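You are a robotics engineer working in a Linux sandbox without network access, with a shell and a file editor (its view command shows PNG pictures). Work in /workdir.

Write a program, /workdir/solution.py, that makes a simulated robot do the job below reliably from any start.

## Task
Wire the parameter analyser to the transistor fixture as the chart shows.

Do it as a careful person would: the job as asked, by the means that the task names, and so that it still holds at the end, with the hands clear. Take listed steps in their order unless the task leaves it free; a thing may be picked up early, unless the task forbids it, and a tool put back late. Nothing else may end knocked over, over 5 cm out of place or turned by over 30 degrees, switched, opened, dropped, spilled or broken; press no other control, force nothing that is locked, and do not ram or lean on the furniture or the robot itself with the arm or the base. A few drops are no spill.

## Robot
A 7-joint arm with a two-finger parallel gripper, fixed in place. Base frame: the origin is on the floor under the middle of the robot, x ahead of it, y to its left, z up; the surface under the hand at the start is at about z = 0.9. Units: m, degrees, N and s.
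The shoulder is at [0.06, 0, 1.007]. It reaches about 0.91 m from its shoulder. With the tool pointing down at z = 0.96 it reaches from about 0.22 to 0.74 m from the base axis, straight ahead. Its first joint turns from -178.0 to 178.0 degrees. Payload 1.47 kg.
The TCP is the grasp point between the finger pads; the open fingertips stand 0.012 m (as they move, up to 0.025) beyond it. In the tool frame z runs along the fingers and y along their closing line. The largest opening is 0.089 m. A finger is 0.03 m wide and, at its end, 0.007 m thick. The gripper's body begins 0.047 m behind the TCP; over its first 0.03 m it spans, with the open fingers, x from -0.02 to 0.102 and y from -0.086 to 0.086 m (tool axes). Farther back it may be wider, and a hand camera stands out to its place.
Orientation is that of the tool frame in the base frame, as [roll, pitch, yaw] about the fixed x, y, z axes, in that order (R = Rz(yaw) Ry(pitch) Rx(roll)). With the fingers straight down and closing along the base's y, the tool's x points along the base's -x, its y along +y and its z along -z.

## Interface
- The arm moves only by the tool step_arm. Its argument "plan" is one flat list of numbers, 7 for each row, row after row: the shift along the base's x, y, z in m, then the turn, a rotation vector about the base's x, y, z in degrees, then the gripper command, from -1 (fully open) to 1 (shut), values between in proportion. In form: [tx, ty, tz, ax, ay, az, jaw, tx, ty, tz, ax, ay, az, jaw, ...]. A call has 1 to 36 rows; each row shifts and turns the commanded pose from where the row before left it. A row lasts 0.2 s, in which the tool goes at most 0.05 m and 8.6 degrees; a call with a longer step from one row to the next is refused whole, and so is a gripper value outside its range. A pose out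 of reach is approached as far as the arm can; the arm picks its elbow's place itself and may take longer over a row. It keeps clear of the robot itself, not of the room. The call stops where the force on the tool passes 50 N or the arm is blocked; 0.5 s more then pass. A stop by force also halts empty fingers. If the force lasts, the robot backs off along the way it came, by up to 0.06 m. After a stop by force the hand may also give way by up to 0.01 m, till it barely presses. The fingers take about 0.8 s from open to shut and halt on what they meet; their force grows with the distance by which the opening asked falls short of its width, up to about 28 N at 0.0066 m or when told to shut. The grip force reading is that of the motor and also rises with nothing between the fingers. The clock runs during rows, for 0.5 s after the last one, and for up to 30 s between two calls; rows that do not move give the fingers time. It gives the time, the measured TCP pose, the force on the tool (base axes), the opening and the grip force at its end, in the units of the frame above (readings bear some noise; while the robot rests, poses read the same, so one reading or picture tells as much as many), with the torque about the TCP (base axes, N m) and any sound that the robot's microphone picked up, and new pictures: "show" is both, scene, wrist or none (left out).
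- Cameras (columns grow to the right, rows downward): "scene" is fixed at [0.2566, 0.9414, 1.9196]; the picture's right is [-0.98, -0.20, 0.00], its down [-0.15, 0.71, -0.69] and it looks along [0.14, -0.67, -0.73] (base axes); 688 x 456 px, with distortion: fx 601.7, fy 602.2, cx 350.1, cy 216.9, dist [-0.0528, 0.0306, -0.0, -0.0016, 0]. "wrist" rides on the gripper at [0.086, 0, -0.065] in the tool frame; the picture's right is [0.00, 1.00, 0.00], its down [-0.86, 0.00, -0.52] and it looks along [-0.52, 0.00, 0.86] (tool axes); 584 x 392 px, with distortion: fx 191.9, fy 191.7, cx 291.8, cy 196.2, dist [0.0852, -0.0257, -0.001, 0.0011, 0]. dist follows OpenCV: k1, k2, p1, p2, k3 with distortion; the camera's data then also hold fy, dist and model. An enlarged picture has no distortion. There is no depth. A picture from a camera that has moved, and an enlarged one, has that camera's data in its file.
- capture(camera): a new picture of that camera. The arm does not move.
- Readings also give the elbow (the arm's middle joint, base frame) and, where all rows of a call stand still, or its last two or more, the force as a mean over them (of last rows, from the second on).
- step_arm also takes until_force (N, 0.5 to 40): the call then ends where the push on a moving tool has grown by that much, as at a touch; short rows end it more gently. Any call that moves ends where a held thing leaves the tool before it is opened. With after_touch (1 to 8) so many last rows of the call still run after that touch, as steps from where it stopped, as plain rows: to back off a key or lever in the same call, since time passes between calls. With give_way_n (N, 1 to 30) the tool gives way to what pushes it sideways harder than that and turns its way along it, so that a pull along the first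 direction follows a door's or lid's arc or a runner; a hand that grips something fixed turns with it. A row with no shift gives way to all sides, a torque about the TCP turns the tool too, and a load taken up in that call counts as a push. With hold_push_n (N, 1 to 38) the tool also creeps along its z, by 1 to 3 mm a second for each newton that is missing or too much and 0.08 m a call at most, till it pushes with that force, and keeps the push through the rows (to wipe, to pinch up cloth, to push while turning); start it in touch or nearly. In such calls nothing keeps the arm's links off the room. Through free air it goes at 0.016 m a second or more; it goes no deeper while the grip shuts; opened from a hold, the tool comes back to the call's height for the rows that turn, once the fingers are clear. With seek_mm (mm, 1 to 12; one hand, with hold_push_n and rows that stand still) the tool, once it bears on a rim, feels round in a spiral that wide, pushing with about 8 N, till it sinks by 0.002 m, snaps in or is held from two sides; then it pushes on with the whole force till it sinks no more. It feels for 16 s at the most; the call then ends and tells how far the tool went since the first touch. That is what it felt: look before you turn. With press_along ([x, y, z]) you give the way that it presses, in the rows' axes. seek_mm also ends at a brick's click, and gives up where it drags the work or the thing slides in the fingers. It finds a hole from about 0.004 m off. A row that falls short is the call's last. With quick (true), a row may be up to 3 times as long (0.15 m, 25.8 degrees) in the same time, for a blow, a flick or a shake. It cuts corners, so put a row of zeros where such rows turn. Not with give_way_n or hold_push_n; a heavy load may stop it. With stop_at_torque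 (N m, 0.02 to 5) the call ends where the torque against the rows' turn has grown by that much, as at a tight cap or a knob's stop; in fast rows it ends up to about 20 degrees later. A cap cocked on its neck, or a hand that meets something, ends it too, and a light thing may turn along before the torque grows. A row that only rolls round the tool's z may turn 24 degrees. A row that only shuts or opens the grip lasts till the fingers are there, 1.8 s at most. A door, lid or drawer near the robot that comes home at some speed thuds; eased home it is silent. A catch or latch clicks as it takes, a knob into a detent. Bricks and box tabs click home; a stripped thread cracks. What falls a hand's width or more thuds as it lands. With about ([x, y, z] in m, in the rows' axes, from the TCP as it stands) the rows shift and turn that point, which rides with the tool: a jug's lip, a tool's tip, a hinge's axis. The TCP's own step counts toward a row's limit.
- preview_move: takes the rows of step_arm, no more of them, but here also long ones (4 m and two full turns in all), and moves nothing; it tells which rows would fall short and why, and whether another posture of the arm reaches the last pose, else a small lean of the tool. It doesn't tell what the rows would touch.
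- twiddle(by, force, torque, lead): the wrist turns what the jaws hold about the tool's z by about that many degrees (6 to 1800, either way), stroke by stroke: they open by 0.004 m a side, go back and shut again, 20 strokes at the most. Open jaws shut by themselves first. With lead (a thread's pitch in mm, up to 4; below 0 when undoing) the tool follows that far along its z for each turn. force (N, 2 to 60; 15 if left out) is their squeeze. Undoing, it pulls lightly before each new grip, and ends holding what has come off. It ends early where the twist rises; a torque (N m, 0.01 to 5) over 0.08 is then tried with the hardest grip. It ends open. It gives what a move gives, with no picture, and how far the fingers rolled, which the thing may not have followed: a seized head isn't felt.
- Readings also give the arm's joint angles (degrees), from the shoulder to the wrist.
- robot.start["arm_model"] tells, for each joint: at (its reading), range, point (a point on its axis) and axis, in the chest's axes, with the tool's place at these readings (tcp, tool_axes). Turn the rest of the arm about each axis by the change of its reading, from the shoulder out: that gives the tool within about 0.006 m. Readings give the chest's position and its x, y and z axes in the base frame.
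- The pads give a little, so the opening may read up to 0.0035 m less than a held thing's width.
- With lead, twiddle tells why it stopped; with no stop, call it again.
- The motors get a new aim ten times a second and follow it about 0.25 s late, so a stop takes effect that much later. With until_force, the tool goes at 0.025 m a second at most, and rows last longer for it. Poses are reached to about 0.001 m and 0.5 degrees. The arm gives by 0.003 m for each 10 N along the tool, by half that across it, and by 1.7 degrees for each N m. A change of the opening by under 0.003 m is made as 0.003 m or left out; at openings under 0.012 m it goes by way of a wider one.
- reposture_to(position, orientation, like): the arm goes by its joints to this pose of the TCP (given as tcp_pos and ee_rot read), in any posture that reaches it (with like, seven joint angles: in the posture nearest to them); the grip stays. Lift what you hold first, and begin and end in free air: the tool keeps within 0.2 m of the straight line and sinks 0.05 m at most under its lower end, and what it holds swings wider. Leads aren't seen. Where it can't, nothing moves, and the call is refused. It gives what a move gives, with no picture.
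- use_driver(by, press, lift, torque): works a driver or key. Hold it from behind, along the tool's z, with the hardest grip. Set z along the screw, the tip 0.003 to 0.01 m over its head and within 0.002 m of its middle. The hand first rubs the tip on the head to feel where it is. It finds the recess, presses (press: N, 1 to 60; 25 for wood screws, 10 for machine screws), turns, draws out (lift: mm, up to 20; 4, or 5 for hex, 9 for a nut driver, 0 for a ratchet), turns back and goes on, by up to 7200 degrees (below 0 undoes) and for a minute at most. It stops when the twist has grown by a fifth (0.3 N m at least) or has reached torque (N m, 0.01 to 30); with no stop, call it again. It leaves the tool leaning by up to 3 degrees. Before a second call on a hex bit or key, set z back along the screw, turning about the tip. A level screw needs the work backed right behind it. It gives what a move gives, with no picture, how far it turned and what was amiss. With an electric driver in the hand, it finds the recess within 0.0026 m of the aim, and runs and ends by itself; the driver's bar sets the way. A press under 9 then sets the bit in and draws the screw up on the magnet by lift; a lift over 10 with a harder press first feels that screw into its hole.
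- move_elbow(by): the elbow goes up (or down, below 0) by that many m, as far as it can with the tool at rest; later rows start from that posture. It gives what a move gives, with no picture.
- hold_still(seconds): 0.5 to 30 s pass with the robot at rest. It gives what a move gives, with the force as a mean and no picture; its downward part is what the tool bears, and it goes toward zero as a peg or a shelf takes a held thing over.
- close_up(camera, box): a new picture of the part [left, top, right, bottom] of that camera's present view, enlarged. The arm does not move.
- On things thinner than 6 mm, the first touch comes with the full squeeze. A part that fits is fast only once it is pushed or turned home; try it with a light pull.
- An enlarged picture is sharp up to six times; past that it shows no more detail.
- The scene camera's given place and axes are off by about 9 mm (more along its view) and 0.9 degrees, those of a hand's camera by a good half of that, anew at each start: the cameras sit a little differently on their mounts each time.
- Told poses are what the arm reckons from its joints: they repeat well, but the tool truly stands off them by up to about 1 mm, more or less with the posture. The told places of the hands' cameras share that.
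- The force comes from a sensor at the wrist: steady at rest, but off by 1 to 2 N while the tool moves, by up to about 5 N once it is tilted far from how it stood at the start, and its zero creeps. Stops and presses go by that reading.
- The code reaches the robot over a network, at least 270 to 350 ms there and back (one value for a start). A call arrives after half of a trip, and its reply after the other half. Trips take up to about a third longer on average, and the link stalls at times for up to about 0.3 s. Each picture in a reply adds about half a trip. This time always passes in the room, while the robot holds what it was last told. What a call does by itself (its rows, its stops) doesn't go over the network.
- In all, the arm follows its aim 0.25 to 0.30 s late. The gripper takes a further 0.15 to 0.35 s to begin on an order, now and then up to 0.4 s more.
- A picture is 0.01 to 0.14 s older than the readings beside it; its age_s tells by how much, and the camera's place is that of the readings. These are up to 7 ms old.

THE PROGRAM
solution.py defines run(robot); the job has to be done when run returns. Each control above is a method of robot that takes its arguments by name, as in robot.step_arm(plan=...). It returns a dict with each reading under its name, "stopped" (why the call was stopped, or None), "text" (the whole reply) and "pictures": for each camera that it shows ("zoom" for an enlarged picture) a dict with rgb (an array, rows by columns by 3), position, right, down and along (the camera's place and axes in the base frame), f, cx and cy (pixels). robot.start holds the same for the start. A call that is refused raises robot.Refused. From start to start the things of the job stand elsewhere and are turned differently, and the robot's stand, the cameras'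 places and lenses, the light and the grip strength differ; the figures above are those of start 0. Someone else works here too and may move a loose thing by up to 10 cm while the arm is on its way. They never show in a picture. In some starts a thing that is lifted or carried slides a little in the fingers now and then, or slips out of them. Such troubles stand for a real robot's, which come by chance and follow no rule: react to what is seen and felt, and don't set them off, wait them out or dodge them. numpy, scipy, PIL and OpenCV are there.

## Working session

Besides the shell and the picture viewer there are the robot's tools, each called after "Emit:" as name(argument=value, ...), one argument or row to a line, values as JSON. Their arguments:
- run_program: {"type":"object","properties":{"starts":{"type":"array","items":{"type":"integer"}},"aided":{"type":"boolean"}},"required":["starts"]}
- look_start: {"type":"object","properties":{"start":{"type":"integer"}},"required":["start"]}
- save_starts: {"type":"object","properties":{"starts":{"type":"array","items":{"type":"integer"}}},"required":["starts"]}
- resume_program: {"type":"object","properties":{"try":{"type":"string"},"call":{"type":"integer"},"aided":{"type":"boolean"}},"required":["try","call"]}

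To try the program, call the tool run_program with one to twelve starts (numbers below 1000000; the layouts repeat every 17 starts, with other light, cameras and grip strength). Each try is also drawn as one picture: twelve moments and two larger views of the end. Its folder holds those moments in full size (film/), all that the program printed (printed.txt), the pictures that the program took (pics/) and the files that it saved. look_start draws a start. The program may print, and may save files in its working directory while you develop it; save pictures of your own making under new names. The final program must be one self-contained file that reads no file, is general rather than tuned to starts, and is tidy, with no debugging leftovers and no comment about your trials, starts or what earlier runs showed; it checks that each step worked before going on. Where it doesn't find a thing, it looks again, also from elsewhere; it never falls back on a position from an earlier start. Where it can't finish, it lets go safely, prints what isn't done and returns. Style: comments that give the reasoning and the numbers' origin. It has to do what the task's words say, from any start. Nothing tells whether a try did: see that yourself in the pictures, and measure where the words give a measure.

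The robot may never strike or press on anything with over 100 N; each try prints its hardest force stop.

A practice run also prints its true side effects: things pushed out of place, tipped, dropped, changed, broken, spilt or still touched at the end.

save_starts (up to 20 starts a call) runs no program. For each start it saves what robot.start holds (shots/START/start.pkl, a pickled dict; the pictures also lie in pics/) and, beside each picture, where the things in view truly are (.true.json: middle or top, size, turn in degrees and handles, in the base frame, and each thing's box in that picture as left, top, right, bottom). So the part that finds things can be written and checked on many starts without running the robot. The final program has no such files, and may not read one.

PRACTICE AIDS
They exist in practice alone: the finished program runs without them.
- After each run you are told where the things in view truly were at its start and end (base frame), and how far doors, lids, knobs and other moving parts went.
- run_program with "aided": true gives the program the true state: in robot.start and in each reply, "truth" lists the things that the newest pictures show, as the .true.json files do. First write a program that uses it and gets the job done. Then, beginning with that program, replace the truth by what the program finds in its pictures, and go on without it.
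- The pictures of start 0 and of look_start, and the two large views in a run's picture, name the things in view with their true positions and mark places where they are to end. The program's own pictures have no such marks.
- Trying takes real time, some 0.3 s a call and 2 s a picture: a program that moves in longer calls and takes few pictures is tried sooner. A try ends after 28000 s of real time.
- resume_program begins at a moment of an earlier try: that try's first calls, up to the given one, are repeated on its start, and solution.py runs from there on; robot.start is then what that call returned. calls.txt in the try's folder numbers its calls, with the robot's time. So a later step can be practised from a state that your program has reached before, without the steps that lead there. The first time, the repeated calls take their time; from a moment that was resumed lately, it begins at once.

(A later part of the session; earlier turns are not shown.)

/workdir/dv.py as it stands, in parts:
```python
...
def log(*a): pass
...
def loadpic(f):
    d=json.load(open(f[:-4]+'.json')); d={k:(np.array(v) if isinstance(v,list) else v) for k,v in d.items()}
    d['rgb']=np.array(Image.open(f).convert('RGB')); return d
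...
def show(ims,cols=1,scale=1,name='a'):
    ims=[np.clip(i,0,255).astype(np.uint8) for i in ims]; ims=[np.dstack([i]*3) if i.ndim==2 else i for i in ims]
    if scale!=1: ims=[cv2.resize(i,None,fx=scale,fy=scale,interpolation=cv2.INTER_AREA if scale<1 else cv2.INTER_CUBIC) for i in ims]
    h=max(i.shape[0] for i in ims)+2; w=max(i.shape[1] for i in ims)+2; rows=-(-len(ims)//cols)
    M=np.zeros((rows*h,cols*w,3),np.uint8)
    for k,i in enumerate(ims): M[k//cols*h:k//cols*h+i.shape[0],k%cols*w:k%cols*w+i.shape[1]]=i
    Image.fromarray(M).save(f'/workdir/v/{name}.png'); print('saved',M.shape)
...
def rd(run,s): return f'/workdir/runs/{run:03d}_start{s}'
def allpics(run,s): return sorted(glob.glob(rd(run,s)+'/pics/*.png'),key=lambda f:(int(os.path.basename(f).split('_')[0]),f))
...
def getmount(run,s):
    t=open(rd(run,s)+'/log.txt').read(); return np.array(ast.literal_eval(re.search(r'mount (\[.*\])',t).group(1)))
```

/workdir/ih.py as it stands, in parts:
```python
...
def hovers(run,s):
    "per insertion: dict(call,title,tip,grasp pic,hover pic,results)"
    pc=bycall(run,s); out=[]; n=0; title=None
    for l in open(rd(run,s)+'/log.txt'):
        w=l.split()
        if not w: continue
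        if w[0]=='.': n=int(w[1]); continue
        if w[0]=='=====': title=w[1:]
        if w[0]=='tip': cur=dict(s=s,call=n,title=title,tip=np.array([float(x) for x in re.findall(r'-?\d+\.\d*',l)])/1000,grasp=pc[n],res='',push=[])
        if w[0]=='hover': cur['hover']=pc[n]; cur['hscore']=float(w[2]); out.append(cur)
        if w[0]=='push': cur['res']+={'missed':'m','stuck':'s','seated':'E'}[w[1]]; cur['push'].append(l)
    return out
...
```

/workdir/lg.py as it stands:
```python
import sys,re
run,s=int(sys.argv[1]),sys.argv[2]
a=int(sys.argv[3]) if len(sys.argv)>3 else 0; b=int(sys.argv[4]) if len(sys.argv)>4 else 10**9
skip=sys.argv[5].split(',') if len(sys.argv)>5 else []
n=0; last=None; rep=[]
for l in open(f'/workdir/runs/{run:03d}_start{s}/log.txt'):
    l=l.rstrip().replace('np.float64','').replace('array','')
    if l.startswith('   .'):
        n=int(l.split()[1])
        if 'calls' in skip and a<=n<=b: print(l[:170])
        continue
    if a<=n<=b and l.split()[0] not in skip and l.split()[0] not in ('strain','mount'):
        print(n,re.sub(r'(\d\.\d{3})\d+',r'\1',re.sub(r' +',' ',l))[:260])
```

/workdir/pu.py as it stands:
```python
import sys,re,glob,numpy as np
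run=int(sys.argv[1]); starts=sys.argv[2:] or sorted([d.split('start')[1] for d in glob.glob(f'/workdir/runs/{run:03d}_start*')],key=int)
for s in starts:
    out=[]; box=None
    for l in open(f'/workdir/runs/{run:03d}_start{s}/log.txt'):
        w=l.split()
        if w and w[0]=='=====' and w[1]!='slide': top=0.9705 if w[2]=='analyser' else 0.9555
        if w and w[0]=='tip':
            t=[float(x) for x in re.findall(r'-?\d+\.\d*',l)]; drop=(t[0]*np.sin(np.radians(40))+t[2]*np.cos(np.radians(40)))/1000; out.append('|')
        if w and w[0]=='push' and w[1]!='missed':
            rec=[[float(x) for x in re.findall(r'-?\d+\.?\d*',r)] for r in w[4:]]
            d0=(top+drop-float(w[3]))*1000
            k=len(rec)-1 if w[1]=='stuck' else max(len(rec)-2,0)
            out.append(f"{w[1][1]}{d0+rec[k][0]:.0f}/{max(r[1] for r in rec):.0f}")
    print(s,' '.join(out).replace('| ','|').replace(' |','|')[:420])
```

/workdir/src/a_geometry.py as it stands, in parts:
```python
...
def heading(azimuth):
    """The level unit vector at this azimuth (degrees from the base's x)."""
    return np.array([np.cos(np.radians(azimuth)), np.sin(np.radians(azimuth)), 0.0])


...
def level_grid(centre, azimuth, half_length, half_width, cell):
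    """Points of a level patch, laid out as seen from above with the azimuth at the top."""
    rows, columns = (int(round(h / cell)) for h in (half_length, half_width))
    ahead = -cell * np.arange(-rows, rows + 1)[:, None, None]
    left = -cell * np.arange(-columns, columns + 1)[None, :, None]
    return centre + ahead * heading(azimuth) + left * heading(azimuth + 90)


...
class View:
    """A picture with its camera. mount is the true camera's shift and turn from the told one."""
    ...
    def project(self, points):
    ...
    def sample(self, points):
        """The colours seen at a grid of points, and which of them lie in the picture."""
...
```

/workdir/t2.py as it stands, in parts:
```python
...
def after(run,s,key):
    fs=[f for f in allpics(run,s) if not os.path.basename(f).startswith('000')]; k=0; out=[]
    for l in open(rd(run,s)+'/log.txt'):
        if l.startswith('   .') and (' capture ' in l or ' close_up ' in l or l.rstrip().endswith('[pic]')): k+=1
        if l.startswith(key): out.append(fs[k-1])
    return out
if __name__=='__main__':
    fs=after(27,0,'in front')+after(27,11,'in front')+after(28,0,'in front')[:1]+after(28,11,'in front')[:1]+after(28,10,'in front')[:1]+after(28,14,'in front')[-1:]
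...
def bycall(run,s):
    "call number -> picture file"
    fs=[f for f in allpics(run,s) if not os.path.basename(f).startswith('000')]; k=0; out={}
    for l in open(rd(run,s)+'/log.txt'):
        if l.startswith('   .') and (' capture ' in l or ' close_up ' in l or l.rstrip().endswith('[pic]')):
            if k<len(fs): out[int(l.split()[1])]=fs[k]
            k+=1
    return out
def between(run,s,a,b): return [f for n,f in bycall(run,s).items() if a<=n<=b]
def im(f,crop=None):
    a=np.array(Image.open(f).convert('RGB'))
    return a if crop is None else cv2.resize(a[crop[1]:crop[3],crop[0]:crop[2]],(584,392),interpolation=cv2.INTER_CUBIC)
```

View /workdir/v/a.png

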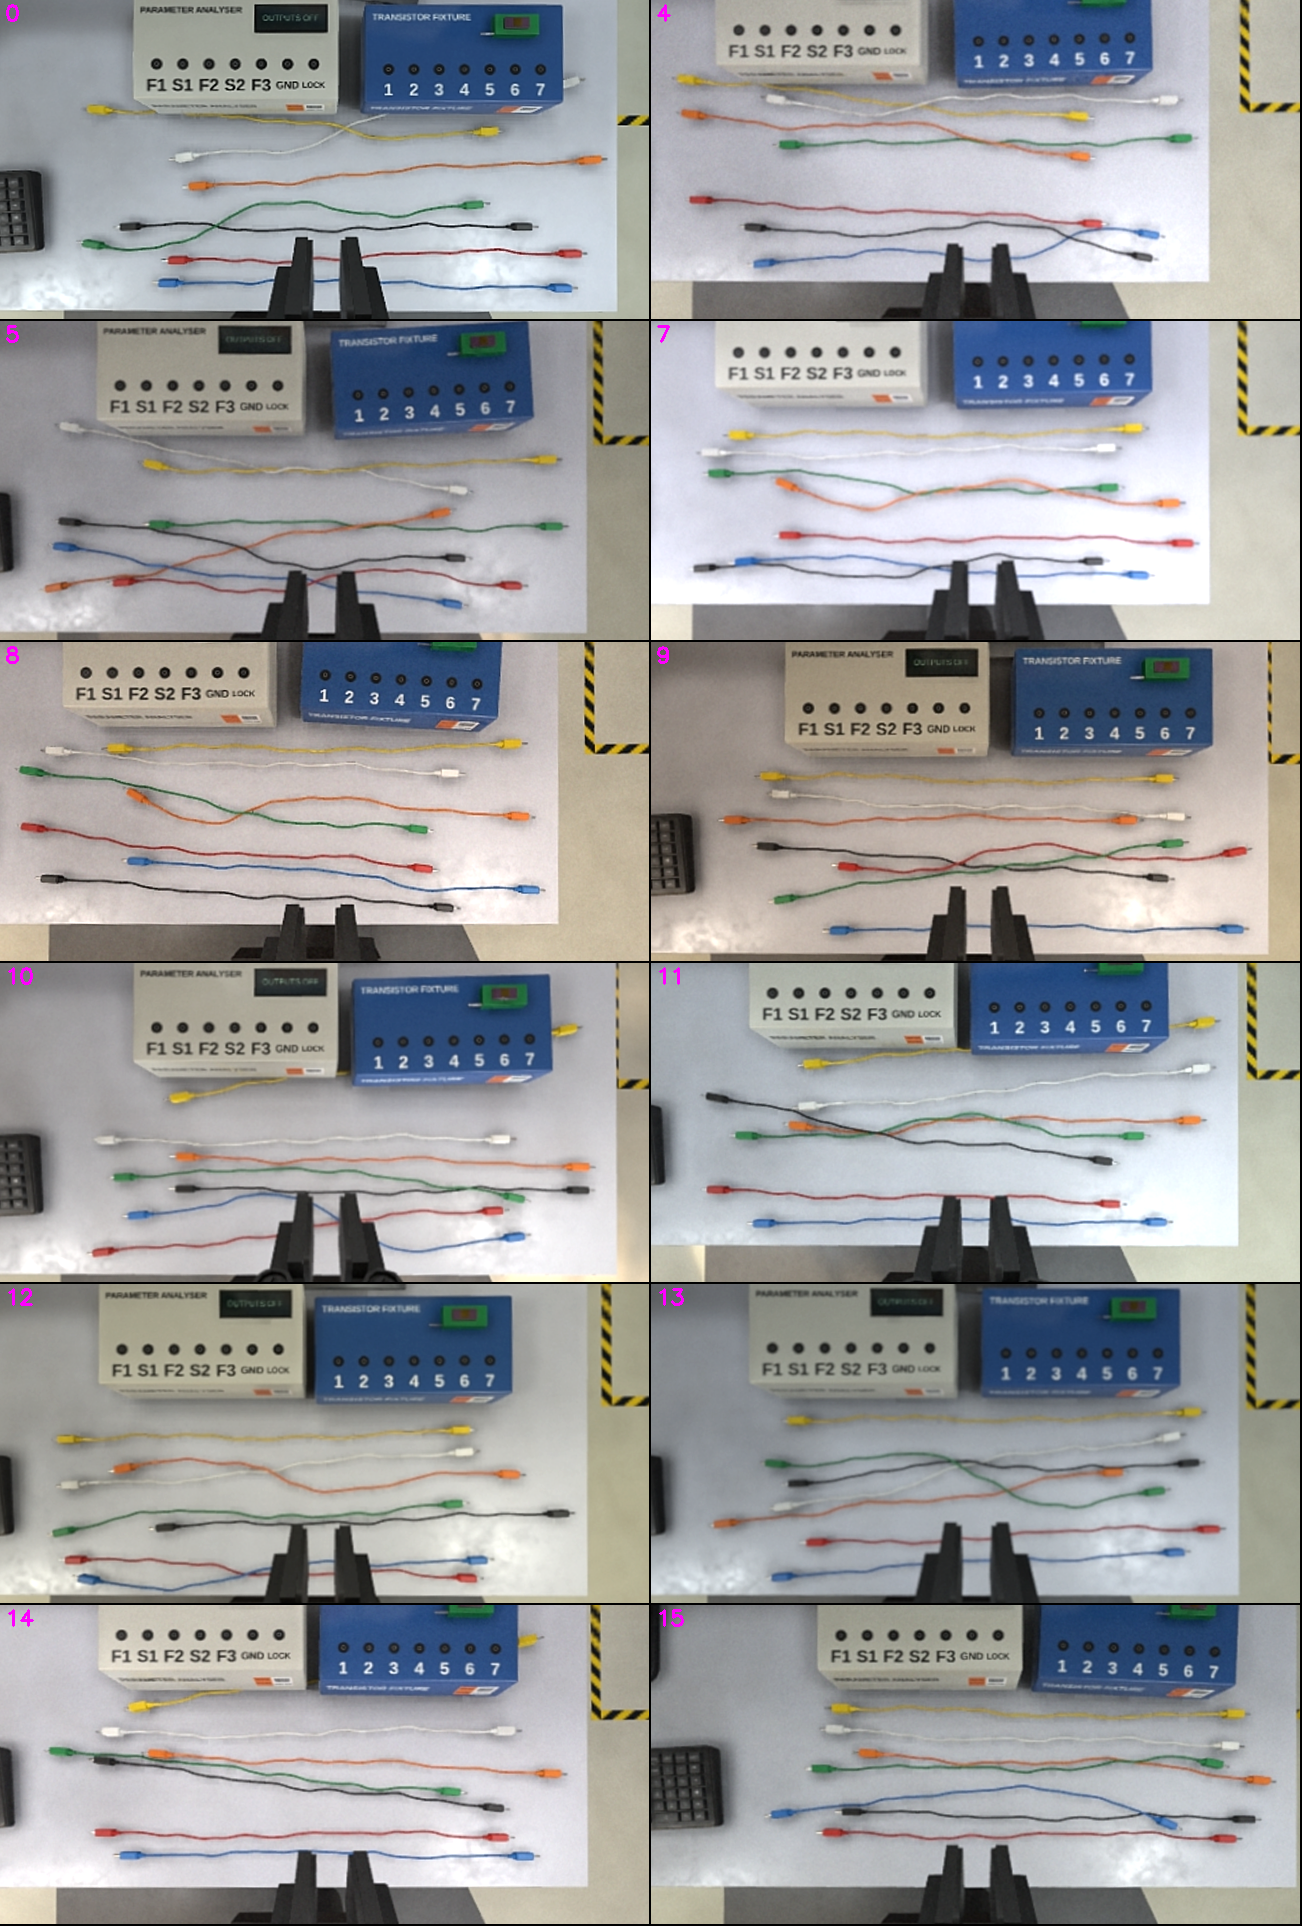

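```bash
cd /workdir; python3 pu.py 32; ls runs | grep -E '^(013|021)'; python3 - <<'E'
from t2 import *
ims=[]
for r,s in ((13,1),(13,6)):
    fs=allpics(r,s); print(len(fs))
    print(sorted(glob.glob(rd(r,s)+'/film/*')))
E
```

```text
17 |e11/13|e12/14|e10/14|e13/18|e9/9|t11/21 e11/18|e11/12|t9/20 e9/21|e11/19|||e13/12|e11/11|e10/15|e11/15|t4/22 e11/21
21 |t9/20 e8/18|e10/18|e13/10|e12/16|e10/16|e11/12|e12/18|e10/19||t11/20 e8/18|e10/12|e10/16|t9/20 e9/20|e5/17|t4/19 t13/23 e12/17
22 |e11/9|e11/15|t10/20 e8/19|e10/12|e10/12|e8/18|t10/19 e9/21|t10/20 e8/16|t11/21 e7/20|e11/10|e10/12|e12/12|t11/19 e6/20|e11/13
24 |e10/14|e10/10|e10/11|e10/15|e10/16|e10/11|t9/21 t8/22 e9/22|t10/22 e8/21|e10/19|e5/14|e10/18|e12/9|e10/10|t10/21 e8/15
25 |e10/18|e10/10|e10/14|e12/11|e9/14|e10/13|e8/18|e8/17|t10/20 e8/21|e12/14|t10/20 t9/23 e9/23||e10/17|e10/19
26 |e10/14|t9/20 e7/21|e10/18|e10/18|t9/20 e6/17|e9/11|e10/13|e9/12|e11/10|e10/18|e9/12|e10/15|e10/12|e10/18
27 
28 |e9/12|e10/13|e10/13|e12/16|e10/19|e12/16|t10/19 e9/21|t7/21 e9/11|t12/20 t7/22 t8/27||t11/19 e8/20|t11/19 e8/19|e9/14|e10/10|e11/12|e11/9
29 |e9/13|t10/22 t9/22 e9/21|t9/21 t10/23 e11/18|e10/10|e9/14|e9/16||e11/10|e10/11|e10/18|t10/20 e7/20|e9/13||||t6/20 t8/23 t9/29|e12/9|t7/22 t9/24 t17/26|t8/20 e7/18||t4/20 t9/26 t10/27||t5/20 t6/24 t7/27|||||||t5/21 t8/25 t7/28|t4/22 t8/24 t8/27||
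30 |e9/19|t10/20 t8/22 t8/27|t10/21 t8/22 t8/27|t10/20 e8/20|e12/12|e10/13|e12/18|t10/20 t7/22 e7/18|t9/21 t10/23 e10/22|t10/20 e7/20|t6/20 t14/23 e9/24|e5/16|t10/20 t9/23 e9/22|t10/20 e10/20|e10/13
31 |t10/20 t11/22 t11/27|e10/13|e11/19|e10/17|e13/13|t11/19 e8/18|e13/17|e11/14|e9/14|e11/12||e9/10|e12/15|t10/19 e8/18|t10/21 e10/18
32 |e10/14|t10/20 e8/20|e13/10||e12/10|e10/9|e11/12|t11/20 e5/20|e10/14|t6/23 t8/23 t8/30|t4/22 t10/23 t9/26|t7/19 e12/19|e10/15|e13/10|e10/14|e10/14|e10/11
013_start1
013_start6
021_start1
021_start2
021_start3
021_start6
114
['/workdir/runs/013_start1/film/00_0s.png', '/workdir/runs/013_start1/film/01_26s.png', '/workdir/runs/013_start1/film/02_63s.png', '/workdir/runs/013_start1/film/03_85s.png', '/workdir/runs/013_start1/film/04_112s.png', '/workdir/runs/013_start1/film/05_159s.png', '/workdir/runs/013_start1/film/06_206s.png', '/workdir/runs/013_start1/film/07_289s.png', '/workdir/runs/013_start1/film/08_362s.png', '/workdir/runs/013_start1/film/09_459s.png', '/workdir/runs/013_start1/film/10_632s.png', '/workdir/runs/013_start1/film/11_704s.png']
102
['/workdir/runs/013_start6/film/00_0s.png', '/workdir/runs/013_start6/film/01_26s.png', '/workdir/runs/013_start6/film/02_66s.png', '/workdir/runs/013_start6/film/03_92s.png', '/workdir/runs/013_start6/film/04_116s.png', '/workdir/runs/013_start6/film/05_151s.png', '/workdir/runs/013_start6/film/06_216s.png', '/workdir/runs/013_start6/film/07_271s.png', '/workdir/runs/013_start6/film/08_334s.png', '/workdir/runs/013_start6/film/09_423s.png', '/workdir/runs/013_start6/film/10_586s.png', '/workdir/runs/013_start6/film/11_680s.png']
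```

```bash
cd /workdir; python3 lg.py 32 30 72 240 rough,close,others | cut -c1-250; python3 - <<'E'
from t2 import *
fs=between(32,30,82,204); print(fs)
fs=[f for f in fs if 'zoom' in f]
show([im(f)*1.3 for f in fs[:12]],4,0.6)
E
```

```text
72 ===== green fixture 1
79 take [ 0.418 -0.304 0.900] az -81 tilt 50 roll 0 open 0.022
81 landed 0.9
83 width 0.013
83 tip [12.342 -0. 48.335]
86 hover score 0.33 off 2.2 3.0
96 push stuck touch 0.996 0.1:2.0(1,0.5) 0.5:6.9(2,0.4) 3.4:5.7(0,0.2) 3.9:8.5(1,0.5) 4.4:11.0(2,0.1) 5.1:13.6(2,0.3) 6.0:17.6(4,0.5) 6.4:19.7(3,0.4)
110 push stuck touch 0.993 0.0:3.7(2,0.3) 0.1:9.4(5,0.4) 0.1:10.7(2,0.5) 0.2:15.1(3,0.4) 0.2:18.4(2,0.5) 1.4:20.1(4,0.3) 1.4:22.1(1,0.5)
125 push stuck touch 0.993 0.0:3.8(2,0.3) 0.1:9.5(6,0.3) 0.2:11.2(3,0.3) 0.4:15.5(3,0.4) 0.3:18.4(2,0.7) 0.4:21.1(1,0.3) 1.2:23.0(2,0.7) 1.5:27.2(3,0.2)
137 TROUBLE the plug did not go into the fixture: stuck
138 ===== green fixture 1
145 take [ 0.419 -0.310 0.900] az -101 tilt 50 roll 0 open 0.022
147 landed 0.7
149 width 0.013
149 tip [11.403 0. 48.845]
152 hover score 0.39 off 0.7 1.6
163 push stuck touch 0.997 0.2:3.5(2,0.3) 0.9:5.6(1,0.3) 1.4:7.9(2,0.3) 4.5:6.4(2,0.4) 4.9:10.2(3,0.1) 5.4:11.9(1,0.1) 5.9:15.2(3,0.4) 6.2:17.6(2,0.6) 6.7:20.8(3,0.3)
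177 push stuck touch 0.993 -0.1:4.5(2,0.5) 0.0:7.3(1,0.3) 0.1:11.7(4,0.5) 0.1:13.8(2,0.5) 0.0:18.1(4,0.6) 0.0:19.6(1,0.4) 1.1:22.3(4,0.4)
192 push stuck touch 0.993 0.0:4.9(3,0.6) 0.1:6.3(1,0.2) 0.1:10.3(3,0.3) 0.1:14.2(4,0.3) 0.2:16.6(3,0.4) 0.3:20.2(3,0.4) 0.5:21.9(2,0.5) 1.1:27.0(4,0.4)
204 TROUBLE the plug did not go into the fixture: stuck
205 ===== green fixture 1
212 take [ 0.417 -0.313 0.900] az -114 tilt 50 roll 0 open 0.022
214 landed 0.9
216 width 0.013
216 tip [12.329 0. 50.230]
219 hover score 0.47 off -1.1 -0.4
230 push stuck touch 0.998 0.1:3.3(2,0.4) 0.9:5.8(3,0.0) 1.5:7.2(0,0.3) 4.5:6.6(1,0.7) 4.9:9.7(1,0.2) 5.0:12.2(2,0.2) 6.2:15.1(2,0.3) 6.4:17.5(2,0.5) 6.7:19.9(2,0.4)
['/workdir/runs/032_start30/pics/106_wrist.png', '/workdir/runs/032_start30/pics/110_zoom.png', '/workdir/runs/032_start30/pics/124_zoom.png', '/workdir/runs/032_start30/pics/140_zoom.png', '/workdir/runs/032_start30/pics/156_zoom.png', '/workdir/runs/032_start30/pics/171_wrist.png', '/workdir/runs/032_start30/pics/173_zoom.png', '/workdir/runs/032_start30/pics/176_zoom.png', '/workdir/runs/032_start30/pics/181_wrist.png', '/workdir/runs/032_start30/pics/184_zoom.png', '/workdir/runs/032_start30/pics/199_zoom.png', '/workdir/runs/032_start30/pics/214_zoom.png', '/workdir/runs/032_start30/pics/230_zoom.png']
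saved (711, 1408, 3)
```

View /workdir/v/a.png

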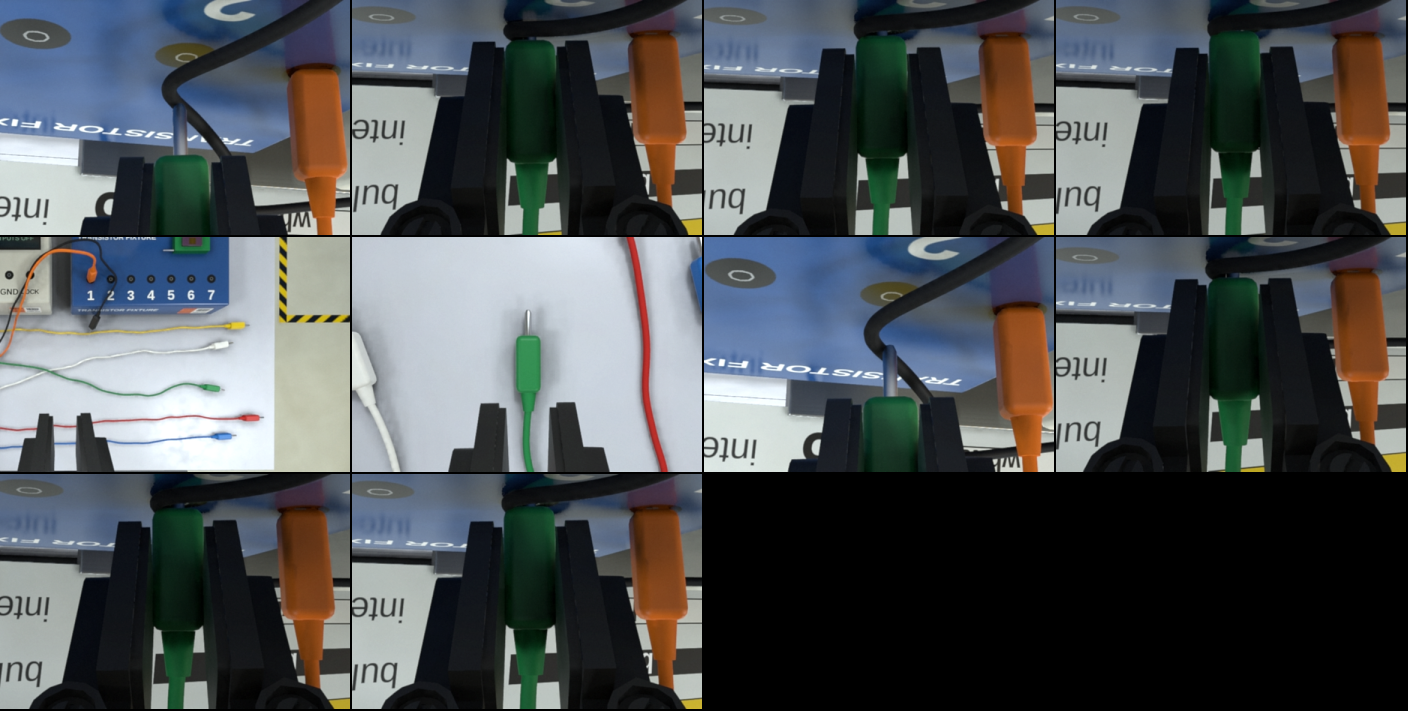

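```bash
cd /workdir; cat > t9.py <<'E'
from t2 import *
ims=[]
for s in (21,22,24,26,29,30,31,32):
    m=getmount(32,s); f=after(32,s,'rough')[0]
    v=View(loadpic(f),m)
    g=level_grid(np.array([0.41,-0.14,0.903]),0,0.16,0.26,0.0008)
    a=np.clip(v.sample(g)[0]*1.2,0,255).astype(np.uint8); cv2.putText(a,str(s%17),(5,20),0,0.7,(255,0,255),2); ims.append(a)
show(ims,2,1)
E
python3 t9.py
```

```text
saved (1612, 1306, 3)
```

View /workdir/v/a.png

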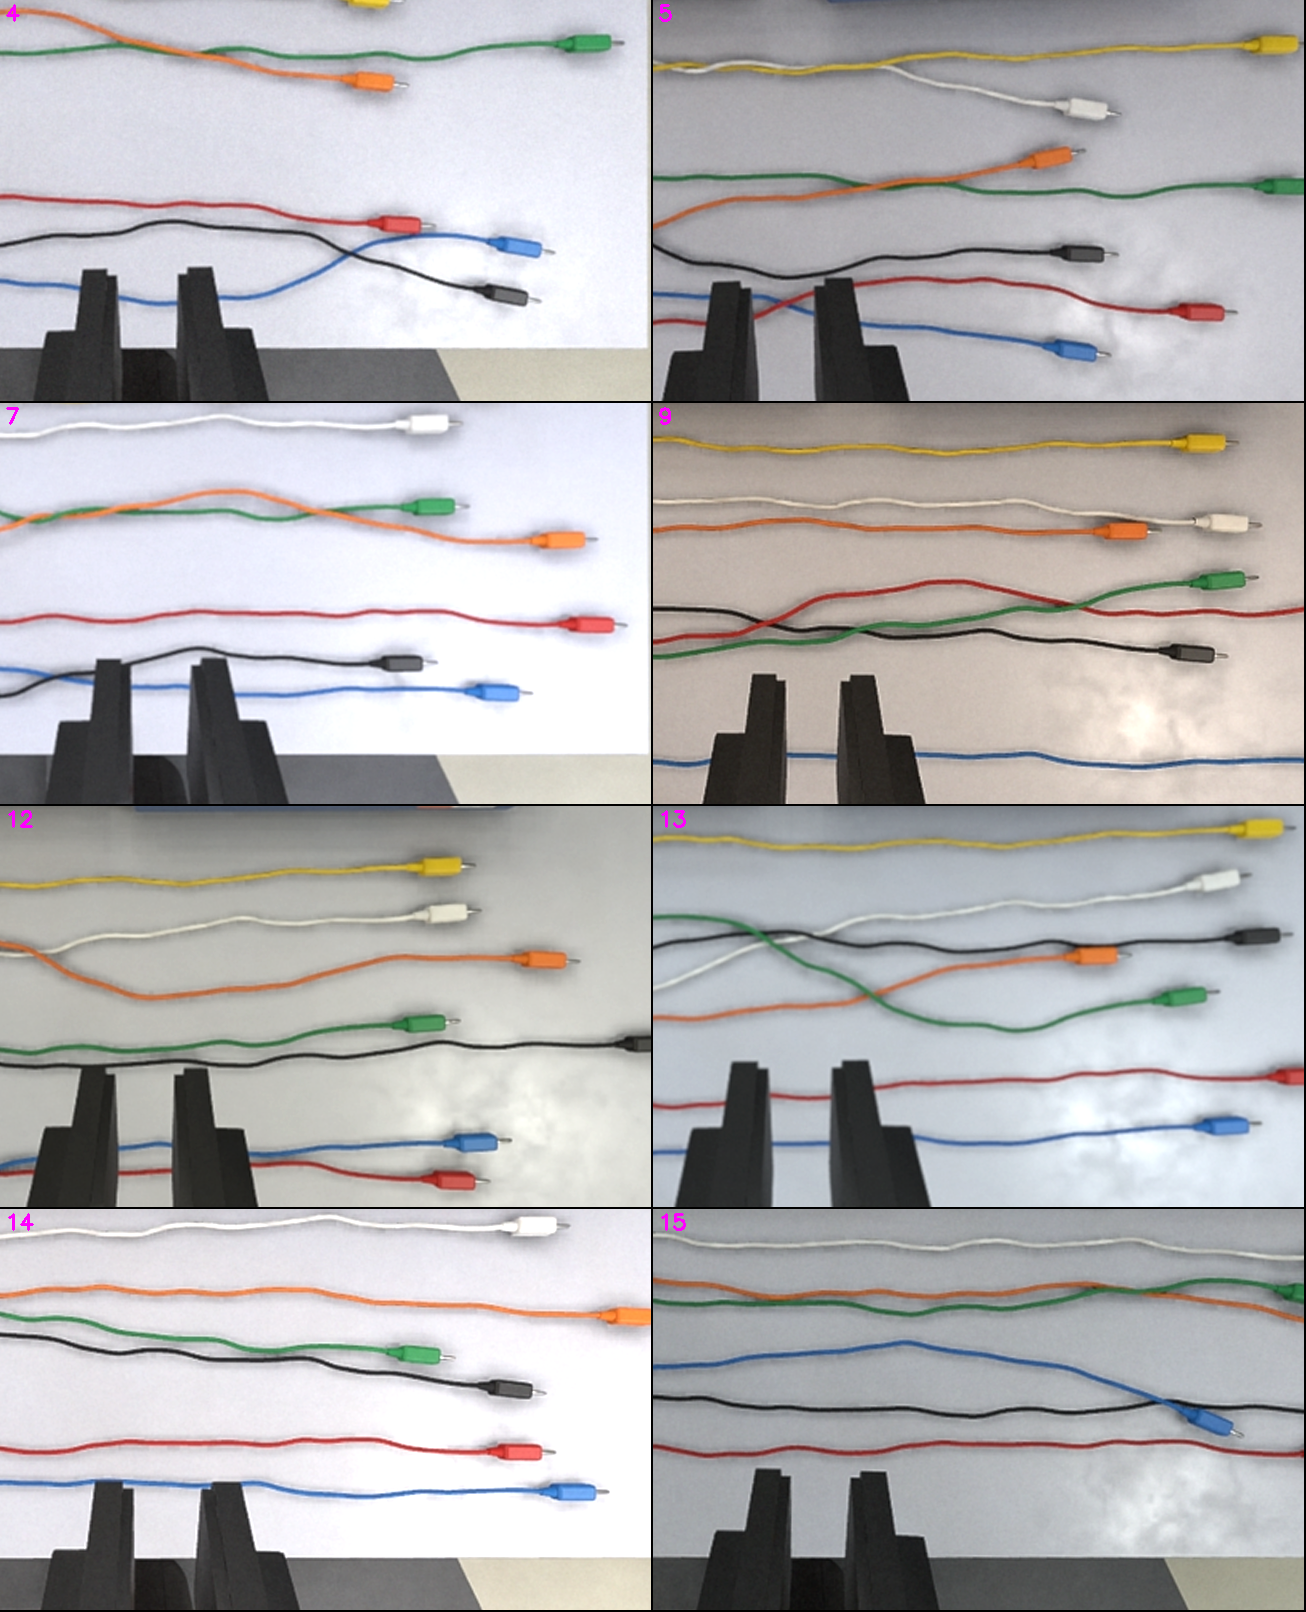

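```bash
cd /workdir; python3 lg.py 32 30 40 72 rough | cut -c1-250; python3 - <<'E'
from t2 import *
fs=between(32,30,44,72); print(fs)
show([im(f)*1.3 for f in fs[:6]],3,0.8)
E
```

```text
42 beside [('yellow', ([-0.074, -0.198]), (-90.8), 0.51)]
42 ===== orange fixture 0
49 close [(([ 0.450, -0.232, 0.908]), (-87.8), 0.97)]
49 others []
49 take [ 0.450 -0.232 0.900] az -88 tilt 50 roll 0 open 0.022
51 landed 0.9
53 width 0.013
53 tip [12.182 -0. 49.532]
56 hover score 0.95 off -0.3 0.6
68 push seated touch 1.001 1.6:0.1(5,0.3) 2.9:1.5(2,0.3) 5.6:3.1(2,0.5) 7.2:5.8(1,0.3) 7.8:8.4(2,0.5) 7.8:10.6(1,0.4) 8.5:12.3(0,0.4) 8.5:16.3(4,0.5) 8.6:18.9(3,0.2) 14.0:14.1(4,0.4)
72 ===== green fixture 1
['/workdir/runs/032_start30/pics/058_wrist.png', '/workdir/runs/032_start30/pics/059_zoom.png', '/workdir/runs/032_start30/pics/063_zoom.png', '/workdir/runs/032_start30/pics/068_wrist.png', '/workdir/runs/032_start30/pics/073_zoom.png']
saved (632, 1407, 3)
```

View /workdir/v/a.png

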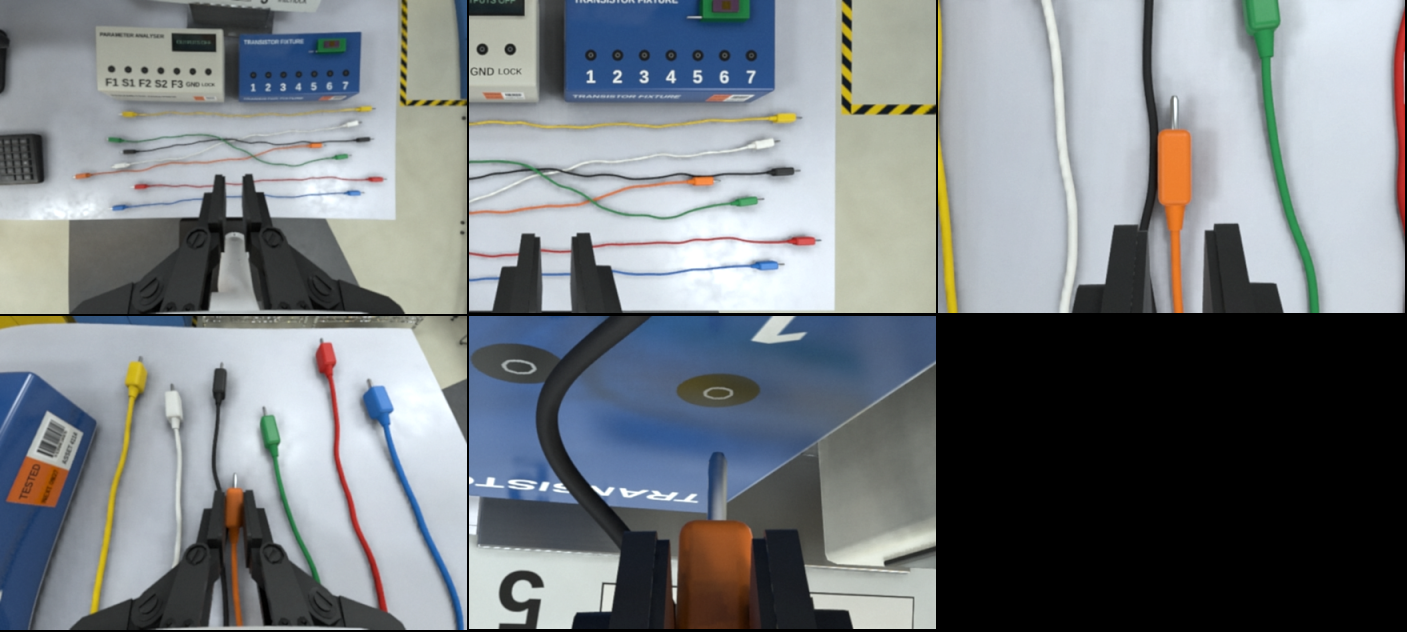

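```bash
cd /workdir; cat > t10.py <<'E'
from t2 import *
def closes(run,s):
    pc=bycall(run,s); out=[]; n=0; title=None
    for l in open(rd(run,s)+'/log.txt'):
        w=l.split()
        if not w: continue
        if w[0]=='.': n=int(w[1]); continue
        if w[0]=='=====': title=w[1:]
        if w[0]=='close' and n in pc:
            v=[float(x) for x in re.findall(r'-?\d+\.\d*',l.replace('float64',''))]
            out.append(dict(s=s,call=n,title=title,f=pc[n],v=v))
    return out
if __name__=='__main__':
    ims=[]
    for s,c in ((17,747),(17,760),(26,521),(22,332),(22,356),(30,547),(30,895),(31,536),(25,155),(25,168),(25,181),(21,322),(25,477),(25,509),(29,1095),(31,661),(28,453),(28,371),(32,321),(32,337)):
        h=next((x for x in closes(32,s) if x['call']>c and x['v']),None); v=View(loadpic(h['f']),getmount(32,s))
        a=np.clip(v.rgb*1.25,0,255).astype(np.uint8); p=np.array(h['v'][:3]); u=v.project(np.array([p,p+0.028*heading(h['v'][3])])).astype(int)
        cv2.arrowedLine(a,tuple(u[0].tolist()),tuple(u[1].tolist()),(255,0,255),2); cv2.putText(a,f"{s}@{h['call']} {h['title'][0]} {h['v'][4]} ({p[0]:.2f},{p[1]:.2f})",(5,30),0,0.9,(255,0,255),2); ims.append(a)
    show(ims,4,0.56)
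E
python3 t10.py
```

```text
saved (1105, 1316, 3)
```

View /workdir/v/a.png

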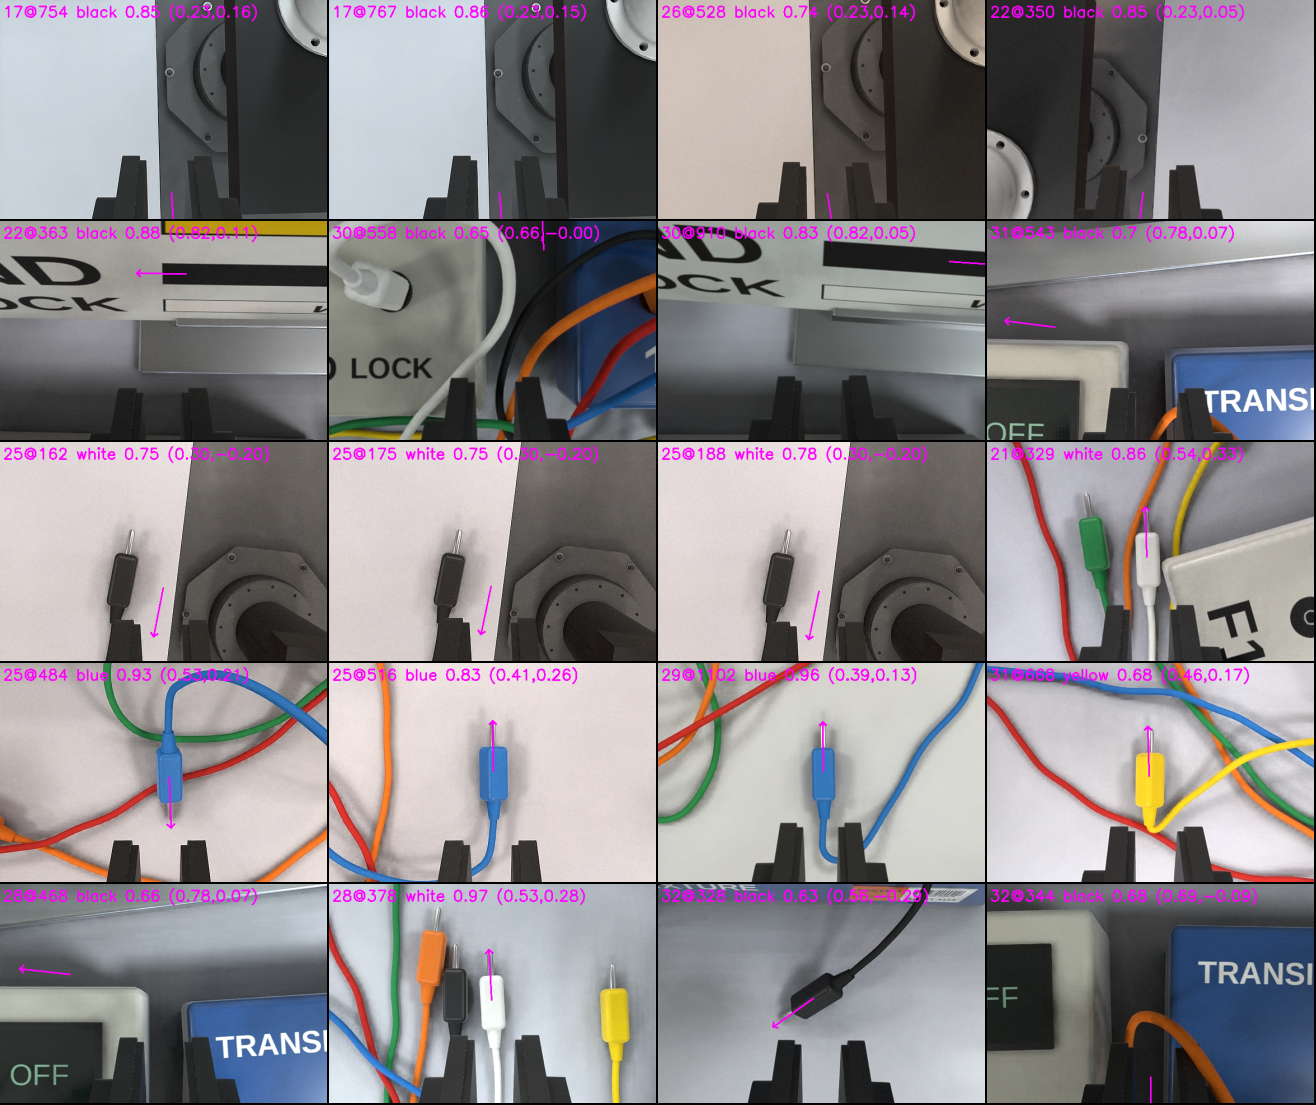

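```bash
cd /workdir
cat > t11.py <<'E'
from t10 import *
import pickle
def pin_stat(v,c,az):
    g=level_grid(c+0.021*heading(az),az,0.005,0.007,0.0005)
    a=v.sample(g)[0].mean(-1); a=a/np.percentile(a,60)
    p=a.mean(0)
    bend=np.abs(p[3:-3]*2-p[:-6]-p[6:])
    return bend[5:-5].max()
rows=[]
for s in (17,21,22,24,25,26,28,29,30,31,32):
    m=getmount(32,s); L=open(rd(32,s)+'/log.txt').read()
    for h in closes(32,s):
        if not h['v']: continue
        v=View(loadpic(h['f']),m); c=np.array(h['v'][:3])
        rows.append((pin_stat(v,c,h['v'][3]),h))
rows.sort(key=lambda r:r[0]); print(len(rows)); print(np.round([r[0] for r in rows[::8]],2))
pickle.dump(rows,open('v/rows.pkl','wb'))
ims=[]; last=None
sel=[r for r in rows if 0.03<r[0]<0.3]
print(len(sel))
for st,h in sel[::max(1,len(sel)//60)][:72]:
    v=View(loadpic(h['f']),getmount(32,h['s'])); g=level_grid(np.array(h['v'][:3]),h['v'][3],0.04,0.025,0.0005)
    a=np.clip(v.sample(g)[0]*1.25,0,255).astype(np.uint8); cv2.putText(a,f"{st:.2f}{h['title'][0][:3]}",(2,155),0,0.5,(255,0,255),1); ims.append(a)
show(ims,12,1)
E
python3 t11.py
```

```text
424
[0.01 0.02 0.04 0.04 0.05 0.06 0.07 0.09 0.12 0.15 0.19 0.21 0.24 0.31 0.34 0.39 0.41 0.44 0.46 0.48 0.52 0.54 0.57 0.59 0.6  0.62 0.64 0.67 0.7  0.73 0.76 0.8  0.82 0.85 0.88 0.91 0.93 0.95 0.97
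 1.   1.04 1.1  1.17 1.22 1.27 1.35 1.39 1.44 1.48 1.55 1.59 1.71 1.84]
90
saved (978, 1236, 3)
```

View /workdir/v/a.png

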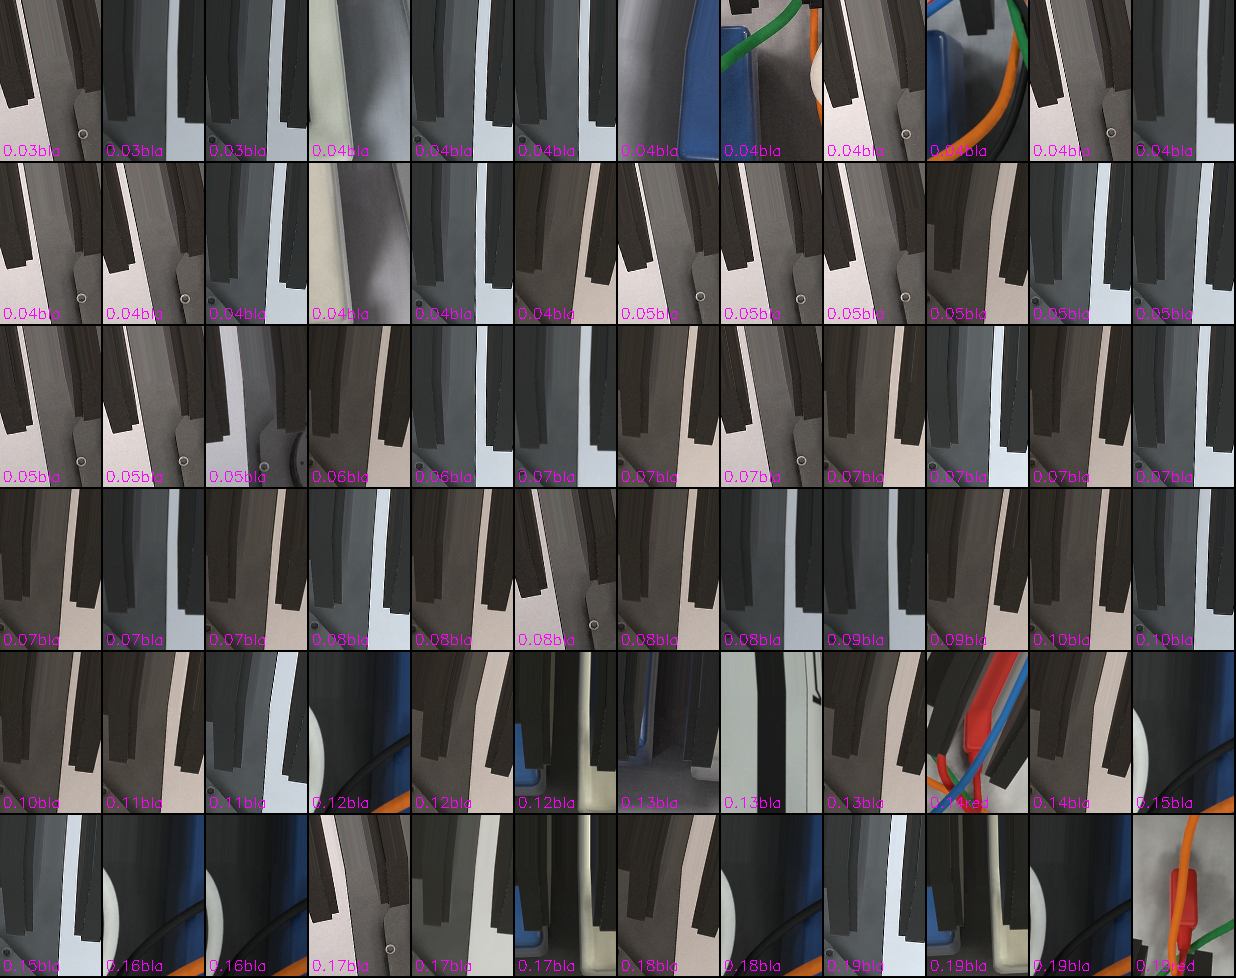

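```bash
cd /workdir; cat > t12.py <<'E'
from t10 import *
rows=pickle.load(open('v/rows.pkl','rb'))
ims=[]
sel=[r for r in rows if 0.2<r[0]<0.62]
print(len(sel))
for st,h in sel[::2][:72]:
    v=View(loadpic(h['f']),getmount(32,h['s'])); g=level_grid(np.array(h['v'][:3]),h['v'][3],0.04,0.025,0.0005)
    a=np.clip(v.sample(g)[0]*1.25,0,255).astype(np.uint8); cv2.putText(a,f"{st:.2f}{h['title'][0][:3]}",(2,155),0,0.5,(255,0,255),1); ims.append(a)
show(ims,12,1)
E
python3 t12.py
```

```text
113
saved (815, 1236, 3)
```

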